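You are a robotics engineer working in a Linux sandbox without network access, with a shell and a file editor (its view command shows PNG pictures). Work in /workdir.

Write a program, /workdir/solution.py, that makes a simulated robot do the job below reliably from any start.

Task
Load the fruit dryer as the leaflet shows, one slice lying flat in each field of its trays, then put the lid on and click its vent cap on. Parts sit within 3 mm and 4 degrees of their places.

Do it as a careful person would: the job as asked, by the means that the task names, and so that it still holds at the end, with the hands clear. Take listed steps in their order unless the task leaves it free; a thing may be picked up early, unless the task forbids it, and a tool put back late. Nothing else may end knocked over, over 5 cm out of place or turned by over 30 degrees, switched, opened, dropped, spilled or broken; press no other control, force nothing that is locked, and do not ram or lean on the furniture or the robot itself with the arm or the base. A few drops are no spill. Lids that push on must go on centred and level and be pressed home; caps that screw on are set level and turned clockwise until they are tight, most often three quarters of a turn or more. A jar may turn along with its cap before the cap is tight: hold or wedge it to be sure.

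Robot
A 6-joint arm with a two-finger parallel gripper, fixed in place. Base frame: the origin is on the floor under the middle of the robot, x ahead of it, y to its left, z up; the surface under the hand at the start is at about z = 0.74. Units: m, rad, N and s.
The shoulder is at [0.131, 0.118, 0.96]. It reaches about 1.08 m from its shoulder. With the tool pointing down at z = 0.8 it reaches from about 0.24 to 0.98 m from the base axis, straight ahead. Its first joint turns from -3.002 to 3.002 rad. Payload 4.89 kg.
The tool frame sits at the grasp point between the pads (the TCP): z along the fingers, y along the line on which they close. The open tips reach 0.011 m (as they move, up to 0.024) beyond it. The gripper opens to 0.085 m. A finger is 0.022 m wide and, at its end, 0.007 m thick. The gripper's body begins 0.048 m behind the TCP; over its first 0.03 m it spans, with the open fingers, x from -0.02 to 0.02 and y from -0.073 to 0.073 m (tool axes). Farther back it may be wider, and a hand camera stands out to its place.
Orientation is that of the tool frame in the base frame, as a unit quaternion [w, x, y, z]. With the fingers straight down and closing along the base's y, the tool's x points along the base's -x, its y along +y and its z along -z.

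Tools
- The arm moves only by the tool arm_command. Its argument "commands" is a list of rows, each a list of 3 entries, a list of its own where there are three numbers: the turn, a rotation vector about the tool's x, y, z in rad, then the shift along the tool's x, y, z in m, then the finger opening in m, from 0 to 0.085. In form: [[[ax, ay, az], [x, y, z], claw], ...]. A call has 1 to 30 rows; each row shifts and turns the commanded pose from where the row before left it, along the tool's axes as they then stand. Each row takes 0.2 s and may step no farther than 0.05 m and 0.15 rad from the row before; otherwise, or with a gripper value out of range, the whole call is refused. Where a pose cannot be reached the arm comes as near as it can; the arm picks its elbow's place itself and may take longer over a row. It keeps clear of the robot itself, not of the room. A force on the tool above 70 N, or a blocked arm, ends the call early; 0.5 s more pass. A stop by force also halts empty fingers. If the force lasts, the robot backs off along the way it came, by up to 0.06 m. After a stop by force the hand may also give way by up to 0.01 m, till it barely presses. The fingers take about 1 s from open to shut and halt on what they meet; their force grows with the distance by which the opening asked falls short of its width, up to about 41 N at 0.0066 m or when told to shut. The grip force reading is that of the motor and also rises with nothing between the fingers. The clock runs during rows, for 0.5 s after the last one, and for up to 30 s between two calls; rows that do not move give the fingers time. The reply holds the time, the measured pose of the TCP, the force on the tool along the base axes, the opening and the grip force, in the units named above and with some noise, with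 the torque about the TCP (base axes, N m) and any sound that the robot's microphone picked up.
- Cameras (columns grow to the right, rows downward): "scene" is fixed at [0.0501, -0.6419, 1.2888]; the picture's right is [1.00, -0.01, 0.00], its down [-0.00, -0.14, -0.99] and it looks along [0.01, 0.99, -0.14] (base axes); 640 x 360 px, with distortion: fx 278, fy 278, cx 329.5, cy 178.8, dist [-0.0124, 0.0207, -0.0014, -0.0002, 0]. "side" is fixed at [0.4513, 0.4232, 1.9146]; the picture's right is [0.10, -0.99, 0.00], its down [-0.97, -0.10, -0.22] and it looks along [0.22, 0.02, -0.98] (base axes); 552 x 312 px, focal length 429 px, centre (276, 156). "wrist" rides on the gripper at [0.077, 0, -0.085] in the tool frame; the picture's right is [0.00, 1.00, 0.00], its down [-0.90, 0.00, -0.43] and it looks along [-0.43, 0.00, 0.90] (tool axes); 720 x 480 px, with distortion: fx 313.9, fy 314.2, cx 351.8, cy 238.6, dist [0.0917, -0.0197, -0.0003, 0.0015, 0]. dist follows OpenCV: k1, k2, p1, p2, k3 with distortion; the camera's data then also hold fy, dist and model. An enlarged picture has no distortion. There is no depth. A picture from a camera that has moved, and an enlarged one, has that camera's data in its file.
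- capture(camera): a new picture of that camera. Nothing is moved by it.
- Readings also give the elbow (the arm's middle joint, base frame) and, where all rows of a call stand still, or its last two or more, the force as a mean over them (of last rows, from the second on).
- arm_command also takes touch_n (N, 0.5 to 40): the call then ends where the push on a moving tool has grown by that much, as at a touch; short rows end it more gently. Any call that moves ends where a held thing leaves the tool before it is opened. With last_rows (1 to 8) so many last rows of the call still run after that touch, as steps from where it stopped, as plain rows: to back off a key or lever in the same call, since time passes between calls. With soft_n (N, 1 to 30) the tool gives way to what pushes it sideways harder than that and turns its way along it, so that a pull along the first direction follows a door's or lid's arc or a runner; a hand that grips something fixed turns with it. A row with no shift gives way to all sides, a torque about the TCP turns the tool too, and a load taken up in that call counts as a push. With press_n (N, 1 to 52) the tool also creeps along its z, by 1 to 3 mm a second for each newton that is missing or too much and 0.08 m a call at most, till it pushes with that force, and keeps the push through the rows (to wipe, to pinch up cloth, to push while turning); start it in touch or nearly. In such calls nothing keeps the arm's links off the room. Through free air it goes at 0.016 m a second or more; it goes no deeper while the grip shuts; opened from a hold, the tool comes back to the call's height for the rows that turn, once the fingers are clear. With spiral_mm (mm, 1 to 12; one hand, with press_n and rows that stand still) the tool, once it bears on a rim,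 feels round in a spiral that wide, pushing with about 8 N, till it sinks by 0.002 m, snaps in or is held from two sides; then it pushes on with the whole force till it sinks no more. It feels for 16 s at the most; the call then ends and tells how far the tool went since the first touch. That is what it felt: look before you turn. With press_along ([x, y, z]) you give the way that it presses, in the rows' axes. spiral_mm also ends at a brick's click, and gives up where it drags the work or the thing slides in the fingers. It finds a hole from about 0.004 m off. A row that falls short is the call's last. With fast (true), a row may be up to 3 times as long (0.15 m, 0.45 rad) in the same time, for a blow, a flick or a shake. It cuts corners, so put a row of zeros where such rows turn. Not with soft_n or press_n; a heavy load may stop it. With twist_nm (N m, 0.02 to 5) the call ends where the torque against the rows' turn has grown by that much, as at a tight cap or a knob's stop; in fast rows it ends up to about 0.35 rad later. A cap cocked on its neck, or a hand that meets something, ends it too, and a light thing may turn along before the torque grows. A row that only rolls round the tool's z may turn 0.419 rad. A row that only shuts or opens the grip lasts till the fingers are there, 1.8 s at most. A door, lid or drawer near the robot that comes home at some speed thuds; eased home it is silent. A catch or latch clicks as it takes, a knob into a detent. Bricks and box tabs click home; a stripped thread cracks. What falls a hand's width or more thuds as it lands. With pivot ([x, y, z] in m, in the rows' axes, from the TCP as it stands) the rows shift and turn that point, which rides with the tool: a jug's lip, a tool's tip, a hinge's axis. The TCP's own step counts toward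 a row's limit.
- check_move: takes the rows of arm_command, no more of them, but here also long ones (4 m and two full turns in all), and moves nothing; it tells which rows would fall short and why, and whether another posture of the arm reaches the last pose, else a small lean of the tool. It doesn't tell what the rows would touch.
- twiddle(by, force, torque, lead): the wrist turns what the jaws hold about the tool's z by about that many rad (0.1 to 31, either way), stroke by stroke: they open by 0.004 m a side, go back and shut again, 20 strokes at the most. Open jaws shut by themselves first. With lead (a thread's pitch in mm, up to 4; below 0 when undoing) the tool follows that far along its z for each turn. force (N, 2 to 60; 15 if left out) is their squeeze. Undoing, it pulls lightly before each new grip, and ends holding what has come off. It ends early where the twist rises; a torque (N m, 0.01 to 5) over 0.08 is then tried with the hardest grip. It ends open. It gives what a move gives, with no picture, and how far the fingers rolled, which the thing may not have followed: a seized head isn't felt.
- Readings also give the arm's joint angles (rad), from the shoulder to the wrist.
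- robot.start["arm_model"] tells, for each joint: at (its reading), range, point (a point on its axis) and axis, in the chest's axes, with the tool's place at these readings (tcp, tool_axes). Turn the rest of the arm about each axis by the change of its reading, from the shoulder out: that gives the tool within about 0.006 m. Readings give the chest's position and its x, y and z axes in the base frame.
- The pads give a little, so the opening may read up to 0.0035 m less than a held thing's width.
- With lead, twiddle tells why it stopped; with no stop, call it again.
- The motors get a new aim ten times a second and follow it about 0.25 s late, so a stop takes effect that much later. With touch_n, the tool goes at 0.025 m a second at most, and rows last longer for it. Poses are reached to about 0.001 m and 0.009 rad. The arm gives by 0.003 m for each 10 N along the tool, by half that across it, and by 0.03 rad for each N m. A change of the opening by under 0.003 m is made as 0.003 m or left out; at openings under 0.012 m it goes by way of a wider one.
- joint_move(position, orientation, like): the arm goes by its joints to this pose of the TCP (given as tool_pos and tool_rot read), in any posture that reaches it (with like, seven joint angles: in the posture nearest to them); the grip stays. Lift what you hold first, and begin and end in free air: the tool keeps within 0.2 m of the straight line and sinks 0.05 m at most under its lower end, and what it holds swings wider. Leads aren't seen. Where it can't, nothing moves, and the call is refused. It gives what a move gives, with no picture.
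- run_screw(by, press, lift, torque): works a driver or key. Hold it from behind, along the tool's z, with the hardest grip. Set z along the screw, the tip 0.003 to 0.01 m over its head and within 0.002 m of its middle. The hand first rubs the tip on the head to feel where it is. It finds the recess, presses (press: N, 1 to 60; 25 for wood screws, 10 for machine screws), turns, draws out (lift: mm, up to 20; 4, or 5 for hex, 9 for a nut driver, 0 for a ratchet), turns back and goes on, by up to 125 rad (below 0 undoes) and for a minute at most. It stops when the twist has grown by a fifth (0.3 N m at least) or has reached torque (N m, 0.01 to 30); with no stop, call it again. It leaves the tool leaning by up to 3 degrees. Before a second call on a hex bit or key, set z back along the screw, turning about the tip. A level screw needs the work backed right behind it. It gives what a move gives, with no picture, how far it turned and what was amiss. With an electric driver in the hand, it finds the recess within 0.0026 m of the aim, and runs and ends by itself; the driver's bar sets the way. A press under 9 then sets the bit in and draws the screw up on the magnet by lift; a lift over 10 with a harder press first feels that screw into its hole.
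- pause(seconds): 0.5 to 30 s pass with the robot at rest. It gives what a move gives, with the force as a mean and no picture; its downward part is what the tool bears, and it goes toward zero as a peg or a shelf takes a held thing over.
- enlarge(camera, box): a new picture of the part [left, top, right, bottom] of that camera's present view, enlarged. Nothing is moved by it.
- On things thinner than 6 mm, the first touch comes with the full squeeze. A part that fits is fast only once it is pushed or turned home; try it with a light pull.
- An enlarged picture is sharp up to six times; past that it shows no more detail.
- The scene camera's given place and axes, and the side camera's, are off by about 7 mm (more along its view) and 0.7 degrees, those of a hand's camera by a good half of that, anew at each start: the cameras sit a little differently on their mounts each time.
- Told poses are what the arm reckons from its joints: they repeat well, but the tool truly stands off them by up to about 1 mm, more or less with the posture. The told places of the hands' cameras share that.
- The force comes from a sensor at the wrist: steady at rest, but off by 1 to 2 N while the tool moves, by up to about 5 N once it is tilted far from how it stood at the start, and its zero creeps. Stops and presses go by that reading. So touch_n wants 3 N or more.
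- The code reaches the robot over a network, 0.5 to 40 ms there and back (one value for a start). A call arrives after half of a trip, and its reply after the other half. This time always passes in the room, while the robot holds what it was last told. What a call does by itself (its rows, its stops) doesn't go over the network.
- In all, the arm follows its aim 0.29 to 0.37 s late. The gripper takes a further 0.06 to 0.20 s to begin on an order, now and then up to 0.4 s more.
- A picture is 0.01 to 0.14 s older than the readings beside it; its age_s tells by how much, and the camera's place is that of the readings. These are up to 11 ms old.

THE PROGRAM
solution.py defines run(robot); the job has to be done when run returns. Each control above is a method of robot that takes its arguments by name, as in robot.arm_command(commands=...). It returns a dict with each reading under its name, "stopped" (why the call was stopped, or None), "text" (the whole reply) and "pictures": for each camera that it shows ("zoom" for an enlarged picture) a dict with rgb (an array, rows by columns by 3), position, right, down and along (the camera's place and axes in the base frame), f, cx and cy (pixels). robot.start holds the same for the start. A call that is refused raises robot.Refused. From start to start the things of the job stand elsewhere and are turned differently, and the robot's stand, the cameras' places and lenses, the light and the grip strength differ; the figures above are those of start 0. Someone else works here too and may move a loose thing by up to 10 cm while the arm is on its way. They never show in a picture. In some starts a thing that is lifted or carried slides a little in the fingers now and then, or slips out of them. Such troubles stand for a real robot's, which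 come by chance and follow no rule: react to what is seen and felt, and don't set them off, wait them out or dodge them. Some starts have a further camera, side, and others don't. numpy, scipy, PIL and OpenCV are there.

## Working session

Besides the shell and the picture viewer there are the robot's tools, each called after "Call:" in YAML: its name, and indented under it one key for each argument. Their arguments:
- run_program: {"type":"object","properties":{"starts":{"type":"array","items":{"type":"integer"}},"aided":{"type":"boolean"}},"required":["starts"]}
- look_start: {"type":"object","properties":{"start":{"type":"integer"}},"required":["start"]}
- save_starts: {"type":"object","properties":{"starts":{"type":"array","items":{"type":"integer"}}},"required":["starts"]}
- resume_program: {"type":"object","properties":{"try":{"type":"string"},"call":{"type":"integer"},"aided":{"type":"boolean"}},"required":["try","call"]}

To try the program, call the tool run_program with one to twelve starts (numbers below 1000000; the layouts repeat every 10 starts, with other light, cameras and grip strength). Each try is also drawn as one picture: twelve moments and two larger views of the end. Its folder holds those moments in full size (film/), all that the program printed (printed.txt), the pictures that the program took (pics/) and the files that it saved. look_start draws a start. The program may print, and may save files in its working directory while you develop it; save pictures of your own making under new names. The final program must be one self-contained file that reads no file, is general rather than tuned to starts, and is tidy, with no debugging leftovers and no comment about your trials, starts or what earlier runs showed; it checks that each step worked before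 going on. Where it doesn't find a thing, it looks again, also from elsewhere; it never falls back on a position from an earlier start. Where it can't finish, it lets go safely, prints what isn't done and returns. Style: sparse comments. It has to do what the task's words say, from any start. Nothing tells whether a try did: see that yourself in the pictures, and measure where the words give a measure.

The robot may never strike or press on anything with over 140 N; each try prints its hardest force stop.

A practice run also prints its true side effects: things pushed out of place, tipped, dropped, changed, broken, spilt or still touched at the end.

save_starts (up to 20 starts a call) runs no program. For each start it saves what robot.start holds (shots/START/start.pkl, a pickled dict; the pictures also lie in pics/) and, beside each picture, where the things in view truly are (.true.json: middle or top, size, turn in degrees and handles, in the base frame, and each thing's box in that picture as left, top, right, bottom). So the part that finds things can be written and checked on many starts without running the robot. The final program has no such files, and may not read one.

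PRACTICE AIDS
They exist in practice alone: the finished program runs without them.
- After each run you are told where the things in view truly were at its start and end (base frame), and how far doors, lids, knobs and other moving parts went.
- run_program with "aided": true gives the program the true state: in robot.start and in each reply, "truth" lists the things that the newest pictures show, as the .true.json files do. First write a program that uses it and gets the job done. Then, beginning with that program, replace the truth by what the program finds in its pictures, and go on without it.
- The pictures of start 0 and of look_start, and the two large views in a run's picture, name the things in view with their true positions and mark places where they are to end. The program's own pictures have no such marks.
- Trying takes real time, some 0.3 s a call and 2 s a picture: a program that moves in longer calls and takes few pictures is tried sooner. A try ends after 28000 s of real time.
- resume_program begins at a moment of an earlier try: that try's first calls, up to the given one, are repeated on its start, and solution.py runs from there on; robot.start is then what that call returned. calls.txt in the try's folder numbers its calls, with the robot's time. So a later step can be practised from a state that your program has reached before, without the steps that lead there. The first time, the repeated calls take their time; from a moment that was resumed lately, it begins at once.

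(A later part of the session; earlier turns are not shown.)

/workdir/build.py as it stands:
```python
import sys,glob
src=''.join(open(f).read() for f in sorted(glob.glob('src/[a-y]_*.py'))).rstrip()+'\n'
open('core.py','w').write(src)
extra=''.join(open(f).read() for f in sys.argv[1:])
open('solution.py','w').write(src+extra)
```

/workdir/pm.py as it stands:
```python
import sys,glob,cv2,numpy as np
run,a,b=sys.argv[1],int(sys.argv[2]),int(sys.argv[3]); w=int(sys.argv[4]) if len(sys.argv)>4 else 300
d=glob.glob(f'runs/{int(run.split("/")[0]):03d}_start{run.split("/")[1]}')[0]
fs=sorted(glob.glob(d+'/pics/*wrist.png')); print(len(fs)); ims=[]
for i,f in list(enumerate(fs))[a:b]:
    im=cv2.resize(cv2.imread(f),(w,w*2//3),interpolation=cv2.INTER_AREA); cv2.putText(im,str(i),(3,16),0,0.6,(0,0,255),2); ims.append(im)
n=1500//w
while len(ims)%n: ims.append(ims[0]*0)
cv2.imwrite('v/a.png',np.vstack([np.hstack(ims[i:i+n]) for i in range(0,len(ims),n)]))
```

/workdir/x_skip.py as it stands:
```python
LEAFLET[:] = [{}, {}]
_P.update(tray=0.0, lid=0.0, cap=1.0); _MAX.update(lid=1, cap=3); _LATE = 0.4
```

```bash
cd /workdir && sed -i 's/_MAX.update(lid=1, cap=3); _LATE = 0.4/_MAX.update(lid=1, cap=4); _LATE = 0.45/' x_skip.py && python build.py dbg.py x_drop.py x_skip.py
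```

```text
(no output)
```

Call:
run_program:
  starts: [10,11,12,13,14,15,16,17,18,19]

```text
start 10: the program ran to its end; ended at 497 s after 238 calls; force stops 0; side effects: none; picture: runs/048_start10/film.png
truly, at the start (base frame, m): fruit dryer base middle [0.765, 0.45, 0.771], turned -95.0 degrees; drying tray middle [0.564, 0.706, 0.756], turned -89.0 degrees; pineapple ring middle [0.793, 0.259, 0.757], turned -91.0 degrees; pineapple ring middle [0.708, 0.176, 0.757], turned -24.0 degrees; pineapple ring middle [0.54, 0.093, 0.757], turned 43.0 degrees; pineapple ring middle [0.792, 0.091, 0.757], turned 110.0 degrees; pineapple ring middle [0.625, 0.26, 0.757], turned 177.0 degrees; pineapple ring middle [0.54, 0.177, 0.757], turned -116.0 degrees; drying tray middle [0.764, 0.715, 0.756], turned -89.0 degrees; orange slice middle [0.708, 0.092, 0.757], turned -91.0 degrees; orange slice middle [0.541, 0.261, 0.757], turned -24.0 degrees; orange slice middle [0.792, 0.175, 0.757], turned 43.0 degrees; kiwi slice middle [0.709, 0.26, 0.757], turned 110.0 degrees; kiwi slice middle [0.624, 0.092, 0.757], turned 177.0 degrees; kiwi slice middle [0.624, 0.176, 0.757], turned -116.0 degrees; dryer lid middle [0.568, 0.44, 0.758], turned -90.0 degrees
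truly, at the end (base frame, m): fruit dryer base middle [0.765, 0.45, 0.771], turned -95.0 degrees; drying tray middle [0.769, 0.449, 0.814], turned -95.0 degrees; pineapple ring middle [0.793, 0.259, 0.757], turned -91.0 degrees; pineapple ring middle [0.708, 0.176, 0.757], turned -24.0 degrees; pineapple ring middle [0.54, 0.093, 0.757], turned 43.0 degrees; pineapple ring middle [0.792, 0.091, 0.757], turned 110.0 degrees; pineapple ring middle [0.625, 0.26, 0.757], turned 177.0 degrees; pineapple ring middle [0.54, 0.177, 0.757], turned -116.0 degrees; drying tray middle [0.769, 0.448, 0.842], turned -95.0 degrees; orange slice middle [0.708, 0.092, 0.757], turned -91.0 degrees; orange slice middle [0.541, 0.261, 0.757], turned -24.0 degrees; orange slice middle [0.792, 0.175, 0.757], turned 43.0 degrees; kiwi slice middle [0.709, 0.26, 0.757], turned 110.0 degrees; kiwi slice middle [0.624, 0.092, 0.757], turned 177.0 degrees; kiwi slice middle [0.624, 0.176, 0.757], turned -116.0 degrees; dryer lid middle [0.768, 0.449, 0.872], turned -95.0 degrees
Looking again: the cap does not lie in the fingers as it should
Looking again: the cap does not lie in the fingers as it should
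Looking again: the cap does not lie in the fingers as it should
Looking again: the cap does not lie in the fingers as it should
The dryer is loaded and closed; its cap clicked.
calls {'pic': 83, 'call': 238} real 831 cpu 96

start 11: the program ran to its end; ended at 351 s after 181 calls; force stops 0; side effects: none; picture: runs/048_start11/film.png
truly, at the start (base frame, m): fruit dryer base middle [0.768, 0.44, 0.771], turned -89.0 degrees; drying tray middle [0.554, 0.72, 0.756], turned -89.0 degrees; pineapple ring middle [0.762, 0.258, 0.757], turned -89.0 degrees; pineapple ring middle [0.68, 0.172, 0.757], turned -22.0 degrees; pineapple ring middle [0.515, 0.083, 0.757], turned 45.0 degrees; pineapple ring middle [0.766, 0.09, 0.757], turned 112.0 degrees; pineapple ring middle [0.594, 0.254, 0.757], turned 179.0 degrees; pineapple ring middle [0.512, 0.167, 0.757], turned -114.0 degrees; drying tray middle [0.775, 0.705, 0.756], turned -99.0 degrees; orange slice middle [0.683, 0.088, 0.757], turned -89.0 degrees; orange slice middle [0.51, 0.251, 0.757], turned -22.0 degrees; orange slice middle [0.764, 0.174, 0.757], turned 45.0 degrees; kiwi slice middle [0.678, 0.256, 0.757], turned 112.0 degrees; kiwi slice middle [0.599, 0.086, 0.757], turned 179.0 degrees; kiwi slice middle [0.596, 0.17, 0.757], turned -114.0 degrees; dryer lid middle [0.568, 0.44, 0.758], turned -90.0 degrees
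truly, at the end (base frame, m): fruit dryer base middle [0.768, 0.44, 0.771], turned -89.0 degrees; drying tray middle [0.773, 0.439, 0.814], turned -89.0 degrees; pineapple ring middle [0.762, 0.258, 0.757], turned -89.0 degrees; pineapple ring middle [0.68, 0.172, 0.757], turned -22.0 degrees; pineapple ring middle [0.515, 0.083, 0.757], turned 45.0 degrees; pineapple ring middle [0.766, 0.09, 0.757], turned 112.0 degrees; pineapple ring middle [0.594, 0.254, 0.757], turned 179.0 degrees; pineapple ring middle [0.512, 0.167, 0.757], turned -114.0 degrees; drying tray middle [0.773, 0.44, 0.842], turned -89.0 degrees; orange slice middle [0.683, 0.088, 0.757], turned -89.0 degrees; orange slice middle [0.51, 0.251, 0.757], turned -22.0 degrees; orange slice middle [0.764, 0.174, 0.757], turned 45.0 degrees; kiwi slice middle [0.678, 0.256, 0.757], turned 112.0 degrees; kiwi slice middle [0.599, 0.086, 0.757], turned 179.0 degrees; kiwi slice middle [0.596, 0.17, 0.757], turned -114.0 degrees; dryer lid middle [0.773, 0.44, 0.872], turned -89.0 degrees
Looking again: the cap does not lie in the fingers as it should
Looking again: the cap does not lie in the fingers as it should
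Looking again: the cap does not lie in the fingers as it should
Looking again: the cap does not lie in the fingers as it should
The dryer is loaded and closed; its cap clicked.
calls {'pic': 67, 'call': 181} real 547 cpu 64

start 12: the program ran to its end; ended at 585 s after 262 calls; force stops 0; side effects: none; picture: runs/048_start12/film.png
truly, at the start (base frame, m): fruit dryer base middle [0.765, 0.456, 0.771], turned -89.0 degrees; drying tray middle [0.565, 0.708, 0.756], turned -95.0 degrees; pineapple ring middle [0.797, 0.253, 0.757], turned -87.0 degrees; pineapple ring middle [0.718, 0.164, 0.757], turned -20.0 degrees; pineapple ring middle [0.556, 0.071, 0.757], turned 47.0 degrees; pineapple ring middle [0.807, 0.086, 0.757], turned 114.0 degrees; pineapple ring middle [0.629, 0.243, 0.757], turned -179.0 degrees; pineapple ring middle [0.55, 0.154, 0.757], turned -112.0 degrees; drying tray middle [0.782, 0.719, 0.756], turned -87.0 degrees; orange slice middle [0.723, 0.081, 0.757], turned -87.0 degrees; orange slice middle [0.545, 0.238, 0.757], turned -20.0 degrees; orange slice middle [0.802, 0.169, 0.757], turned 47.0 degrees; kiwi slice middle [0.713, 0.248, 0.757], turned 114.0 degrees; kiwi slice middle [0.639, 0.076, 0.757], turned -179.0 degrees; kiwi slice middle [0.634, 0.159, 0.757], turned -112.0 degrees; dryer lid middle [0.568, 0.44, 0.758], turned -90.0 degrees
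truly, at the end (base frame, m): fruit dryer base middle [0.765, 0.456, 0.771], turned -89.0 degrees; drying tray middle [0.77, 0.457, 0.814], turned -89.0 degrees; pineapple ring middle [0.797, 0.253, 0.757], turned -87.0 degrees; pineapple ring middle [0.718, 0.164, 0.757], turned -20.0 degrees; pineapple ring middle [0.556, 0.071, 0.757], turned 47.0 degrees; pineapple ring middle [0.807, 0.086, 0.757], turned 114.0 degrees; pineapple ring middle [0.629, 0.243, 0.757], turned -179.0 degrees; pineapple ring middle [0.55, 0.154, 0.757], turned -112.0 degrees; drying tray middle [0.77, 0.457, 0.842], turned -89.0 degrees; orange slice middle [0.723, 0.081, 0.757], turned -87.0 degrees; orange slice middle [0.545, 0.238, 0.757], turned -20.0 degrees; orange slice middle [0.802, 0.169, 0.757], turned 47.0 degrees; kiwi slice middle [0.713, 0.248, 0.757], turned 114.0 degrees; kiwi slice middle [0.639, 0.076, 0.757], turned -179.0 degrees; kiwi slice middle [0.634, 0.159, 0.757], turned -112.0 degrees; dryer lid middle [0.77, 0.456, 0.872], turned -89.0 degrees
Looking again: the cap does not lie in the fingers as it should
Looking again: the cap does not lie in the fingers as it should
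Looking again: the cap does not lie in the fingers as it should
Looking again: the cap does not lie in the fingers as it should
The dryer is loaded and closed; its cap clicked.
calls {'pic': 87, 'call': 262} real 938 cpu 105

start 13: the program ran to its end; ended at 530 s after 252 calls; force stops 0; side effects: none; picture: runs/048_start13/film.png
truly, at the start (base frame, m): fruit dryer base middle [0.76, 0.44, 0.771], turned -90.0 degrees; drying tray middle [0.584, 0.721, 0.756], turned -91.0 degrees; pineapple ring middle [0.76, 0.258, 0.757], turned -90.0 degrees; pineapple ring middle [0.676, 0.174, 0.757], turned -23.0 degrees; pineapple ring middle [0.508, 0.091, 0.757], turned 44.0 degrees; pineapple ring middle [0.76, 0.09, 0.757], turned 111.0 degrees; pineapple ring middle [0.592, 0.258, 0.757], turned 178.0 degrees; pineapple ring middle [0.508, 0.175, 0.757], turned -115.0 degrees; drying tray middle [0.778, 0.713, 0.756], turned -84.0 degrees; orange slice middle [0.676, 0.09, 0.757], turned -90.0 degrees; orange slice middle [0.508, 0.259, 0.757], turned -23.0 degrees; orange slice middle [0.76, 0.174, 0.757], turned 44.0 degrees; kiwi slice middle [0.676, 0.258, 0.757], turned 111.0 degrees; kiwi slice middle [0.592, 0.09, 0.757], turned 178.0 degrees; kiwi slice middle [0.592, 0.174, 0.757], turned -115.0 degrees; dryer lid middle [0.57, 0.441, 0.758], turned -89.0 degrees
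truly, at the end (base frame, m): fruit dryer base middle [0.76, 0.44, 0.771], turned -90.0 degrees; drying tray middle [0.765, 0.441, 0.814], turned -90.0 degrees; pineapple ring middle [0.76, 0.258, 0.757], turned -90.0 degrees; pineapple ring middle [0.676, 0.174, 0.757], turned -23.0 degrees; pineapple ring middle [0.508, 0.091, 0.757], turned 44.0 degrees; pineapple ring middle [0.76, 0.09, 0.757], turned 111.0 degrees; pineapple ring middle [0.592, 0.258, 0.757], turned 178.0 degrees; pineapple ring middle [0.508, 0.175, 0.757], turned -115.0 degrees; drying tray middle [0.765, 0.44, 0.842], turned -90.0 degrees; orange slice middle [0.676, 0.09, 0.757], turned -90.0 degrees; orange slice middle [0.508, 0.259, 0.757], turned -23.0 degrees; orange slice middle [0.76, 0.174, 0.757], turned 44.0 degrees; kiwi slice middle [0.676, 0.258, 0.757], turned 111.0 degrees; kiwi slice middle [0.592, 0.09, 0.757], turned 178.0 degrees; kiwi slice middle [0.592, 0.174, 0.757], turned -115.0 degrees; dryer lid middle [0.765, 0.44, 0.872], turned -90.0 degrees
Looking again: the lid does not lie in the fingers as it should
Looking again: the cap does not lie in the fingers as it should
Looking again: the cap does not lie in the fingers as it should
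Looking again: the cap does not lie in the fingers as it should
Looking again: the cap does not lie in the fingers as it should
The dryer is loaded and closed; its cap clicked.
calls {'pic': 86, 'call': 252} real 869 cpu 102

start 14: the program ran to its end; ended at 578 s after 273 calls; force stops 0; side effects: none; picture: runs/048_start14/film.png
truly, at the start (base frame, m): fruit dryer base middle [0.767, 0.432, 0.771], turned -86.0 degrees; drying tray middle [0.565, 0.715, 0.756], turned -91.0 degrees; pineapple ring middle [0.799, 0.244, 0.757], turned -90.0 degrees; pineapple ring middle [0.714, 0.161, 0.757], turned -23.0 degrees; pineapple ring middle [0.545, 0.078, 0.757], turned 44.0 degrees; pineapple ring middle [0.797, 0.076, 0.757], turned 111.0 degrees; pineapple ring middle [0.631, 0.246, 0.757], turned 178.0 degrees; pineapple ring middle [0.546, 0.162, 0.757], turned -115.0 degrees; drying tray middle [0.768, 0.691, 0.756], turned -92.0 degrees; orange slice middle [0.713, 0.077, 0.757], turned -90.0 degrees; orange slice middle [0.547, 0.246, 0.757], turned -23.0 degrees; orange slice middle [0.798, 0.16, 0.757], turned 44.0 degrees; kiwi slice middle [0.715, 0.245, 0.757], turned 111.0 degrees; kiwi slice middle [0.629, 0.078, 0.757], turned 178.0 degrees; kiwi slice middle [0.63, 0.162, 0.757], turned -115.0 degrees; dryer lid middle [0.568, 0.444, 0.758], turned -91.0 degrees
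truly, at the end (base frame, m): fruit dryer base middle [0.767, 0.432, 0.771], turned -86.0 degrees; drying tray middle [0.772, 0.432, 0.814], turned -86.0 degrees; pineapple ring middle [0.799, 0.244, 0.757], turned -90.0 degrees; pineapple ring middle [0.714, 0.161, 0.757], turned -23.0 degrees; pineapple ring middle [0.545, 0.078, 0.757], turned 44.0 degrees; pineapple ring middle [0.797, 0.076, 0.757], turned 111.0 degrees; pineapple ring middle [0.631, 0.246, 0.757], turned 178.0 degrees; pineapple ring middle [0.546, 0.162, 0.757], turned -115.0 degrees; drying tray middle [0.772, 0.432, 0.842], turned -86.0 degrees; orange slice middle [0.713, 0.077, 0.757], turned -90.0 degrees; orange slice middle [0.547, 0.246, 0.757], turned -23.0 degrees; orange slice middle [0.798, 0.16, 0.757], turned 44.0 degrees; kiwi slice middle [0.715, 0.245, 0.757], turned 111.0 degrees; kiwi slice middle [0.629, 0.078, 0.757], turned 178.0 degrees; kiwi slice middle [0.63, 0.162, 0.757], turned -115.0 degrees; dryer lid middle [0.771, 0.433, 0.872], turned -86.0 degrees
Looking again: the tray does not lie in the fingers as it should
Looking again: the tray does not lie in the fingers as it should
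Looking again: the cap does not lie in the fingers as it should
Looking again: the cap does not lie in the fingers as it should
Looking again: the cap does not lie in the fingers as it should
Looking again: the cap does not lie in the fingers as it should
The dryer is loaded and closed; its cap clicked.
calls {'pic': 95, 'call': 273} real 939 cpu 118

start 15: the program ran to its end; ended at 409 s after 206 calls; force stops 0; side effects: none; picture: runs/048_start15/film.png
truly, at the start (base frame, m): fruit dryer base middle [0.769, 0.424, 0.771], turned -89.0 degrees; drying tray middle [0.571, 0.698, 0.756], turned -91.0 degrees; pineapple ring middle [0.791, 0.241, 0.757], turned -90.0 degrees; pineapple ring middle [0.707, 0.157, 0.757], turned -23.0 degrees; pineapple ring middle [0.539, 0.073, 0.757], turned 44.0 degrees; pineapple ring middle [0.791, 0.073, 0.757], turned 111.0 degrees; pineapple ring middle [0.623, 0.241, 0.757], turned 178.0 degrees; pineapple ring middle [0.539, 0.157, 0.757], turned -115.0 degrees; drying tray middle [0.77, 0.707, 0.756], turned -92.0 degrees; orange slice middle [0.707, 0.073, 0.757], turned -90.0 degrees; orange slice middle [0.539, 0.241, 0.757], turned -23.0 degrees; orange slice middle [0.791, 0.157, 0.757], turned 44.0 degrees; kiwi slice middle [0.707, 0.241, 0.757], turned 111.0 degrees; kiwi slice middle [0.623, 0.073, 0.757], turned 178.0 degrees; kiwi slice middle [0.623, 0.157, 0.757], turned -115.0 degrees; dryer lid middle [0.575, 0.436, 0.758], turned -86.0 degrees
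truly, at the end (base frame, m): fruit dryer base middle [0.769, 0.424, 0.771], turned -89.0 degrees; drying tray middle [0.773, 0.424, 0.814], turned -89.0 degrees; pineapple ring middle [0.791, 0.241, 0.757], turned -90.0 degrees; pineapple ring middle [0.707, 0.157, 0.757], turned -23.0 degrees; pineapple ring middle [0.539, 0.073, 0.757], turned 44.0 degrees; pineapple ring middle [0.791, 0.073, 0.757], turned 111.0 degrees; pineapple ring middle [0.623, 0.241, 0.757], turned 178.0 degrees; pineapple ring middle [0.539, 0.157, 0.757], turned -115.0 degrees; drying tray middle [0.774, 0.424, 0.842], turned -89.0 degrees; orange slice middle [0.707, 0.073, 0.757], turned -90.0 degrees; orange slice middle [0.539, 0.241, 0.757], turned -23.0 degrees; orange slice middle [0.791, 0.157, 0.757], turned 44.0 degrees; kiwi slice middle [0.707, 0.241, 0.757], turned 111.0 degrees; kiwi slice middle [0.623, 0.073, 0.757], turned 178.0 degrees; kiwi slice middle [0.623, 0.157, 0.757], turned -115.0 degrees; dryer lid middle [0.774, 0.425, 0.872], turned -89.0 degrees
Looking again: the cap does not lie in the fingers as it should
Looking again: the cap does not lie in the fingers as it should
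Looking again: the cap does not lie in the fingers as it should
Looking again: the cap does not lie in the fingers as it should
The dryer is loaded and closed; its cap clicked.
calls {'pic': 75, 'call': 206} real 639 cpu 79

start 16: the program ran to its end; ended at 430 s after 212 calls; force stops 0; side effects: none; picture: runs/048_start16/film.png
truly, at the start (base frame, m): fruit dryer base middle [0.775, 0.456, 0.771], turned -89.0 degrees; drying tray middle [0.566, 0.722, 0.756], turned -89.0 degrees; pineapple ring middle [0.815, 0.261, 0.757], turned -91.0 degrees; pineapple ring middle [0.731, 0.178, 0.757], turned -24.0 degrees; pineapple ring middle [0.562, 0.095, 0.757], turned 43.0 degrees; pineapple ring middle [0.814, 0.093, 0.757], turned 110.0 degrees; pineapple ring middle [0.647, 0.263, 0.757], turned 177.0 degrees; pineapple ring middle [0.563, 0.179, 0.757], turned -116.0 degrees; drying tray middle [0.774, 0.714, 0.756], turned -89.0 degrees; orange slice middle [0.73, 0.094, 0.757], turned -91.0 degrees; orange slice middle [0.563, 0.263, 0.757], turned -24.0 degrees; orange slice middle [0.815, 0.177, 0.757], turned 43.0 degrees; kiwi slice middle [0.731, 0.262, 0.757], turned 110.0 degrees; kiwi slice middle [0.646, 0.095, 0.757], turned 177.0 degrees; kiwi slice middle [0.647, 0.179, 0.757], turned -116.0 degrees; dryer lid middle [0.579, 0.448, 0.758], turned -93.0 degrees
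truly, at the end (base frame, m): fruit dryer base middle [0.775, 0.456, 0.771], turned -89.0 degrees; drying tray middle [0.78, 0.456, 0.814], turned -89.0 degrees; pineapple ring middle [0.815, 0.261, 0.757], turned -91.0 degrees; pineapple ring middle [0.731, 0.178, 0.757], turned -24.0 degrees; pineapple ring middle [0.562, 0.095, 0.757], turned 43.0 degrees; pineapple ring middle [0.814, 0.093, 0.757], turned 110.0 degrees; pineapple ring middle [0.647, 0.263, 0.757], turned 177.0 degrees; pineapple ring middle [0.563, 0.179, 0.757], turned -116.0 degrees; drying tray middle [0.78, 0.456, 0.842], turned -88.0 degrees; orange slice middle [0.73, 0.094, 0.757], turned -91.0 degrees; orange slice middle [0.563, 0.263, 0.757], turned -24.0 degrees; orange slice middle [0.815, 0.177, 0.757], turned 43.0 degrees; kiwi slice middle [0.731, 0.262, 0.757], turned 110.0 degrees; kiwi slice middle [0.646, 0.095, 0.757], turned 177.0 degrees; kiwi slice middle [0.647, 0.179, 0.757], turned -116.0 degrees; dryer lid middle [0.78, 0.456, 0.872], turned -88.0 degrees
Looking again: the cap does not lie in the fingers as it should
Looking again: the cap does not lie in the fingers as it should
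Looking again: the cap does not lie in the fingers as it should
Looking again: the cap does not lie in the fingers as it should
The dryer is loaded and closed; its cap clicked.
calls {'pic': 75, 'call': 212} real 704 cpu 81

start 17: the program ran to its end; ended at 786 s after 336 calls; force stops 0; side effects: none; picture: runs/048_start17/film.png
truly, at the start (base frame, m): fruit dryer base middle [0.763, 0.455, 0.771], turned -92.0 degrees; drying tray middle [0.558, 0.717, 0.756], turned -93.0 degrees; pineapple ring middle [0.762, 0.255, 0.757], turned -87.0 degrees; pineapple ring middle [0.683, 0.167, 0.757], turned -20.0 degrees; pineapple ring middle [0.52, 0.073, 0.757], turned 47.0 degrees; pineapple ring middle [0.772, 0.088, 0.757], turned 114.0 degrees; pineapple ring middle [0.594, 0.246, 0.757], turned -179.0 degrees; pineapple ring middle [0.515, 0.157, 0.757], turned -112.0 degrees; drying tray middle [0.775, 0.72, 0.756], turned -89.0 degrees; orange slice middle [0.688, 0.083, 0.757], turned -87.0 degrees; orange slice middle [0.511, 0.241, 0.757], turned -20.0 degrees; orange slice middle [0.767, 0.172, 0.757], turned 47.0 degrees; kiwi slice middle [0.678, 0.251, 0.757], turned 114.0 degrees; kiwi slice middle [0.604, 0.078, 0.757], turned -179.0 degrees; kiwi slice middle [0.599, 0.162, 0.757], turned -112.0 degrees; dryer lid middle [0.566, 0.454, 0.758], turned -91.0 degrees
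truly, at the end (base frame, m): fruit dryer base middle [0.763, 0.455, 0.771], turned -92.0 degrees; drying tray middle [0.767, 0.455, 0.814], turned -92.0 degrees; pineapple ring middle [0.762, 0.255, 0.757], turned -87.0 degrees; pineapple ring middle [0.683, 0.167, 0.757], turned -20.0 degrees; pineapple ring middle [0.52, 0.073, 0.757], turned 47.0 degrees; pineapple ring middle [0.772, 0.088, 0.757], turned 114.0 degrees; pineapple ring middle [0.594, 0.246, 0.757], turned -179.0 degrees; pineapple ring middle [0.515, 0.157, 0.757], turned -112.0 degrees; drying tray middle [0.767, 0.455, 0.842], turned -92.0 degrees; orange slice middle [0.688, 0.083, 0.757], turned -87.0 degrees; orange slice middle [0.511, 0.241, 0.757], turned -20.0 degrees; orange slice middle [0.767, 0.172, 0.757], turned 47.0 degrees; kiwi slice middle [0.678, 0.251, 0.757], turned 114.0 degrees; kiwi slice middle [0.604, 0.078, 0.757], turned -179.0 degrees; kiwi slice middle [0.599, 0.162, 0.757], turned -112.0 degrees; dryer lid middle [0.767, 0.455, 0.872], turned -92.0 degrees
Looking again: the cap does not lie in the fingers as it should
Looking again: the cap does not lie in the fingers as it should
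Looking again: the cap does not lie in the fingers as it should
Looking again: the cap does not lie in the fingers as it should
The dryer is loaded and closed; its cap clicked.
calls {'pic': 112, 'call': 336} real 1199 cpu 153

start 18: the program ran to its end; ended at 567 s after 262 calls; force stops 0; side effects: none; picture: runs/048_start18/film.png
truly, at the start (base frame, m): fruit dryer base middle [0.761, 0.43, 0.771], turned -89.0 degrees; drying tray middle [0.576, 0.713, 0.756], turned -89.0 degrees; pineapple ring middle [0.761, 0.25, 0.757], turned -87.0 degrees; pineapple ring middle [0.681, 0.162, 0.757], turned -20.0 degrees; pineapple ring middle [0.517, 0.071, 0.757], turned 47.0 degrees; pineapple ring middle [0.769, 0.082, 0.757], turned 114.0 degrees; pineapple ring middle [0.593, 0.242, 0.757], turned -179.0 degrees; pineapple ring middle [0.513, 0.155, 0.757], turned -112.0 degrees; drying tray middle [0.777, 0.7, 0.756], turned -83.0 degrees; orange slice middle [0.685, 0.078, 0.757], turned -87.0 degrees; orange slice middle [0.509, 0.239, 0.757], turned -20.0 degrees; orange slice middle [0.765, 0.166, 0.757], turned 47.0 degrees; kiwi slice middle [0.677, 0.246, 0.757], turned 114.0 degrees; kiwi slice middle [0.601, 0.075, 0.757], turned -179.0 degrees; kiwi slice middle [0.597, 0.159, 0.757], turned -112.0 degrees; dryer lid middle [0.56, 0.45, 0.758], turned -89.0 degrees
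truly, at the end (base frame, m): fruit dryer base middle [0.761, 0.43, 0.771], turned -89.0 degrees; drying tray middle [0.765, 0.429, 0.814], turned -89.0 degrees; pineapple ring middle [0.761, 0.25, 0.757], turned -87.0 degrees; pineapple ring middle [0.681, 0.162, 0.757], turned -20.0 degrees; pineapple ring middle [0.517, 0.071, 0.757], turned 47.0 degrees; pineapple ring middle [0.769, 0.082, 0.757], turned 114.0 degrees; pineapple ring middle [0.593, 0.242, 0.757], turned -179.0 degrees; pineapple ring middle [0.513, 0.155, 0.757], turned -112.0 degrees; drying tray middle [0.765, 0.429, 0.842], turned -89.0 degrees; orange slice middle [0.685, 0.078, 0.757], turned -87.0 degrees; orange slice middle [0.509, 0.239, 0.757], turned -20.0 degrees; orange slice middle [0.765, 0.166, 0.757], turned 47.0 degrees; kiwi slice middle [0.677, 0.246, 0.757], turned 114.0 degrees; kiwi slice middle [0.601, 0.075, 0.757], turned -179.0 degrees; kiwi slice middle [0.597, 0.159, 0.757], turned -112.0 degrees; dryer lid middle [0.765, 0.429, 0.872], turned -89.0 degrees
Looking again: the cap does not lie in the fingers as it should
Looking again: the cap does not lie in the fingers as it should
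Looking again: the cap does not lie in the fingers as it should
Looking again: the cap does not lie in the fingers as it should
The dryer is loaded and closed; its cap clicked.
calls {'pic': 87, 'call': 262} real 896 cpu 103

start 19: the program ran to its end; ended at 517 s after 272 calls; force stops 0; side effects: none; picture: runs/048_start19/film.png
truly, at the start (base frame, m): fruit dryer base middle [0.763, 0.455, 0.771], turned -90.0 degrees; drying tray middle [0.555, 0.718, 0.756], turned -92.0 degrees; pineapple ring middle [0.777, 0.241, 0.757], turned -93.0 degrees; pineapple ring middle [0.689, 0.161, 0.757], turned -26.0 degrees; pineapple ring middle [0.517, 0.086, 0.757], turned 41.0 degrees; pineapple ring middle [0.768, 0.073, 0.757], turned 108.0 degrees; pineapple ring middle [0.609, 0.249, 0.757], turned 175.0 degrees; pineapple ring middle [0.521, 0.17, 0.757], turned -118.0 degrees; drying tray middle [0.767, 0.71, 0.756], turned -90.0 degrees; orange slice middle [0.684, 0.077, 0.757], turned -93.0 degrees; orange slice middle [0.525, 0.254, 0.757], turned -26.0 degrees; orange slice middle [0.773, 0.157, 0.757], turned 41.0 degrees; kiwi slice middle [0.693, 0.245, 0.757], turned 108.0 degrees; kiwi slice middle [0.6, 0.081, 0.757], turned 175.0 degrees; kiwi slice middle [0.605, 0.165, 0.757], turned -118.0 degrees; dryer lid middle [0.565, 0.439, 0.758], turned -97.0 degrees
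truly, at the end (base frame, m): fruit dryer base middle [0.763, 0.455, 0.771], turned -90.0 degrees; drying tray middle [0.768, 0.455, 0.814], turned -90.0 degrees; pineapple ring middle [0.777, 0.241, 0.757], turned -93.0 degrees; pineapple ring middle [0.689, 0.161, 0.757], turned -26.0 degrees; pineapple ring middle [0.517, 0.086, 0.757], turned 41.0 degrees; pineapple ring middle [0.768, 0.073, 0.757], turned 108.0 degrees; pineapple ring middle [0.609, 0.249, 0.757], turned 175.0 degrees; pineapple ring middle [0.521, 0.17, 0.757], turned -118.0 degrees; drying tray middle [0.768, 0.455, 0.842], turned -90.0 degrees; orange slice middle [0.684, 0.077, 0.757], turned -93.0 degrees; orange slice middle [0.525, 0.254, 0.757], turned -26.0 degrees; orange slice middle [0.773, 0.157, 0.757], turned 41.0 degrees; kiwi slice middle [0.693, 0.245, 0.757], turned 108.0 degrees; kiwi slice middle [0.6, 0.081, 0.757], turned 175.0 degrees; kiwi slice middle [0.605, 0.165, 0.757], turned -118.0 degrees; dryer lid middle [0.768, 0.455, 0.872], turned -90.0 degrees
Looking again: the cap is not where it was
Looking again: the cap is hard to reach
Looking again: the cap is out of reach
Looking again: the cap is hard to reach
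Looking again: the cap is out of reach
Looking again: the cap is hard to reach
Looking again: the cap is out of reach
Looking again: the cap is out of reach
Looking again: the cap is hard to reach
Looking again: the cap is out of reach
Looking again: the cap is hard to reach
Looking again: the cap is out of reach
Looking again: the cap is out of reach
Looking again: the cap is hard to reach
Looking again: the cap is out of reach
Looking again: the cap is out of reach
Looking again: the cap is hard to reach
Looking again: the cap is out of reach
Not done: put the cap on, click the cap home
calls {'pic': 106, 'call': 272} real 853 cpu 169
```

```bash
cd /workdir && grep "HUNT\|> take  cap\|next_loose  cap\|< next_loose\|! take" runs/048_start19/log.txt | sed 's/marks.*//; s/  */ /g' | cut -c1-120 | head -24; grep -n "> put_cap" -A14 runs/048_start19/log.txt | head -24 | cut -c1-160; python pm.py 48/19 28 38
```

```text
 < next_loose = [0.5565 0.7175 0.7392 y87.5 t0.0]
 < next_loose = [0.7683 0.7095 0.7391 y89.9 t0.1]
 < next_loose = [0.5661 0.4384 0.7394 y82.9 t0.0]
 > next_loose cap
 < next_loose = [0.5937 0.8980 0.7392 y-0.0 t0.0]
 > take cap [0.5937 0.8980 0.7392 y-0.0 t0.0] ((0.9866 0.0000) (0.7248 0.0000) (1.2484 0.0000))
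 ! take Mishap('the cap is not where it was')
 HUNT cap [32, 33, 34, 35] [0.6648 0.9645 0.7395 y9.3 t1.9] 1.5614684228058373 
 > next_loose cap
 < next_loose = [0.6648 0.9645 0.7395 y9.3 t0.0]
 > take cap [0.6648 0.9645 0.7395 y9.3 t0.0] ((0.9673 0.0000) (0.7055 0.0000) (1.2291 0.0000))
 ! take Mishap('the cap is hard to reach')
 HUNT cap [37, 38, 39, 40] [0.6717 0.9714 0.7436 y-35.3 t58.8] 1.5314738530626193 
 HUNT cap [41, 42, 43, 44] [0.6649 0.9645 0.7395 y89.1 t1.4] 1.5513194594264141 
 > next_loose cap
 < next_loose = [0.6649 0.9645 0.7395 y89.1 t0.0]
 > take cap [0.6649 0.9645 0.7395 y89.1 t0.0] ((0.9672 0.0000) (0.7054 0.0000) (1.2290 0.0000))
 ! take Mishap('the cap is hard to reach')
 HUNT cap [46, 47, 48, 49] [0.6716 0.9712 0.7441 y91.0 t59.9] 1.5171350121297142 
 HUNT cap [50, 51, 52, 53] [0.6647 0.9645 0.7397 y130.2 t1.8] 1.5442192553541452 
 > next_loose cap
 < next_loose = [0.6647 0.9645 0.7397 y130.2 t0.0]
 > take cap [0.6647 0.9645 0.7397 y130.2 t0.0] ((0.9674 0.0000) (0.7056 0.0000) (1.2292 0.0000))
 ! take Mishap('the cap is hard to reach')
571:  > put_cap 
572-    > next_loose  cap
573-    < next_loose = [0.5937 0.8980 0.7392 y-0.0 t0.0]
574-    > take  cap [0.5937 0.8980 0.7392 y-0.0 t0.0] ((0.9866 0.0000) (0.7248 0.0000) (1.2484 0.0000))
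575-      #81 t157.8 n28 [0.5914, 0.8885, 0.8149] F [0.6, -0.3, 2.0] w 0.0565 0.0
576-      #82 PIC 31
577-      fit V31 120 [0.5937 0.8980 0.7392 y-0.0 t0.0] -> [0.5957 0.8958 0.7354 y0.0 t0.0] sup 0.12 sp 0.56
578-      fit V31 120 [0.5937 0.8980 0.7392 y-0.0 t0.0] -> [0.5957 0.8958 0.7354 y0.0 t0.0] sup 0.12 sp 0.56
579-    ! take Mishap('the cap is not where it was')
580-  ! put_cap Mishap('the cap is not where it was')
581-! close_vent Mishap('the cap is not where it was')
582-> let_go 
583-  #83 t159.2 n1 [0.5913, 0.8884, 0.8148] F [0.6, -0.4, 1.7] w 0.0625 0.0
584-  #84 t161.3 n7 [0.5884, 0.8844, 0.9416] F [0.3, -0.1, 0.4] w 0.0625 0.1
585-  #85 t162.7 n1 [0.5884, 0.8845, 0.9416] F [0.0, -0.4, 0.1] w 0.0853 0.0
--
611:  > put_cap 
612-    > next_loose  cap
613-    < next_loose = [0.6648 0.9645 0.7395 y9.3 t0.0]
614-    > take  cap [0.6648 0.9645 0.7395 y9.3 t0.0] ((0.9673 0.0000) (0.7055 0.0000) (1.2291 0.0000))
615-    ! take Mishap('the cap is hard to reach')
616-  ! put_cap Mishap('the cap is hard to reach')
617-! close_vent Mishap('the cap is hard to reach')
618-> let_go 
107
```

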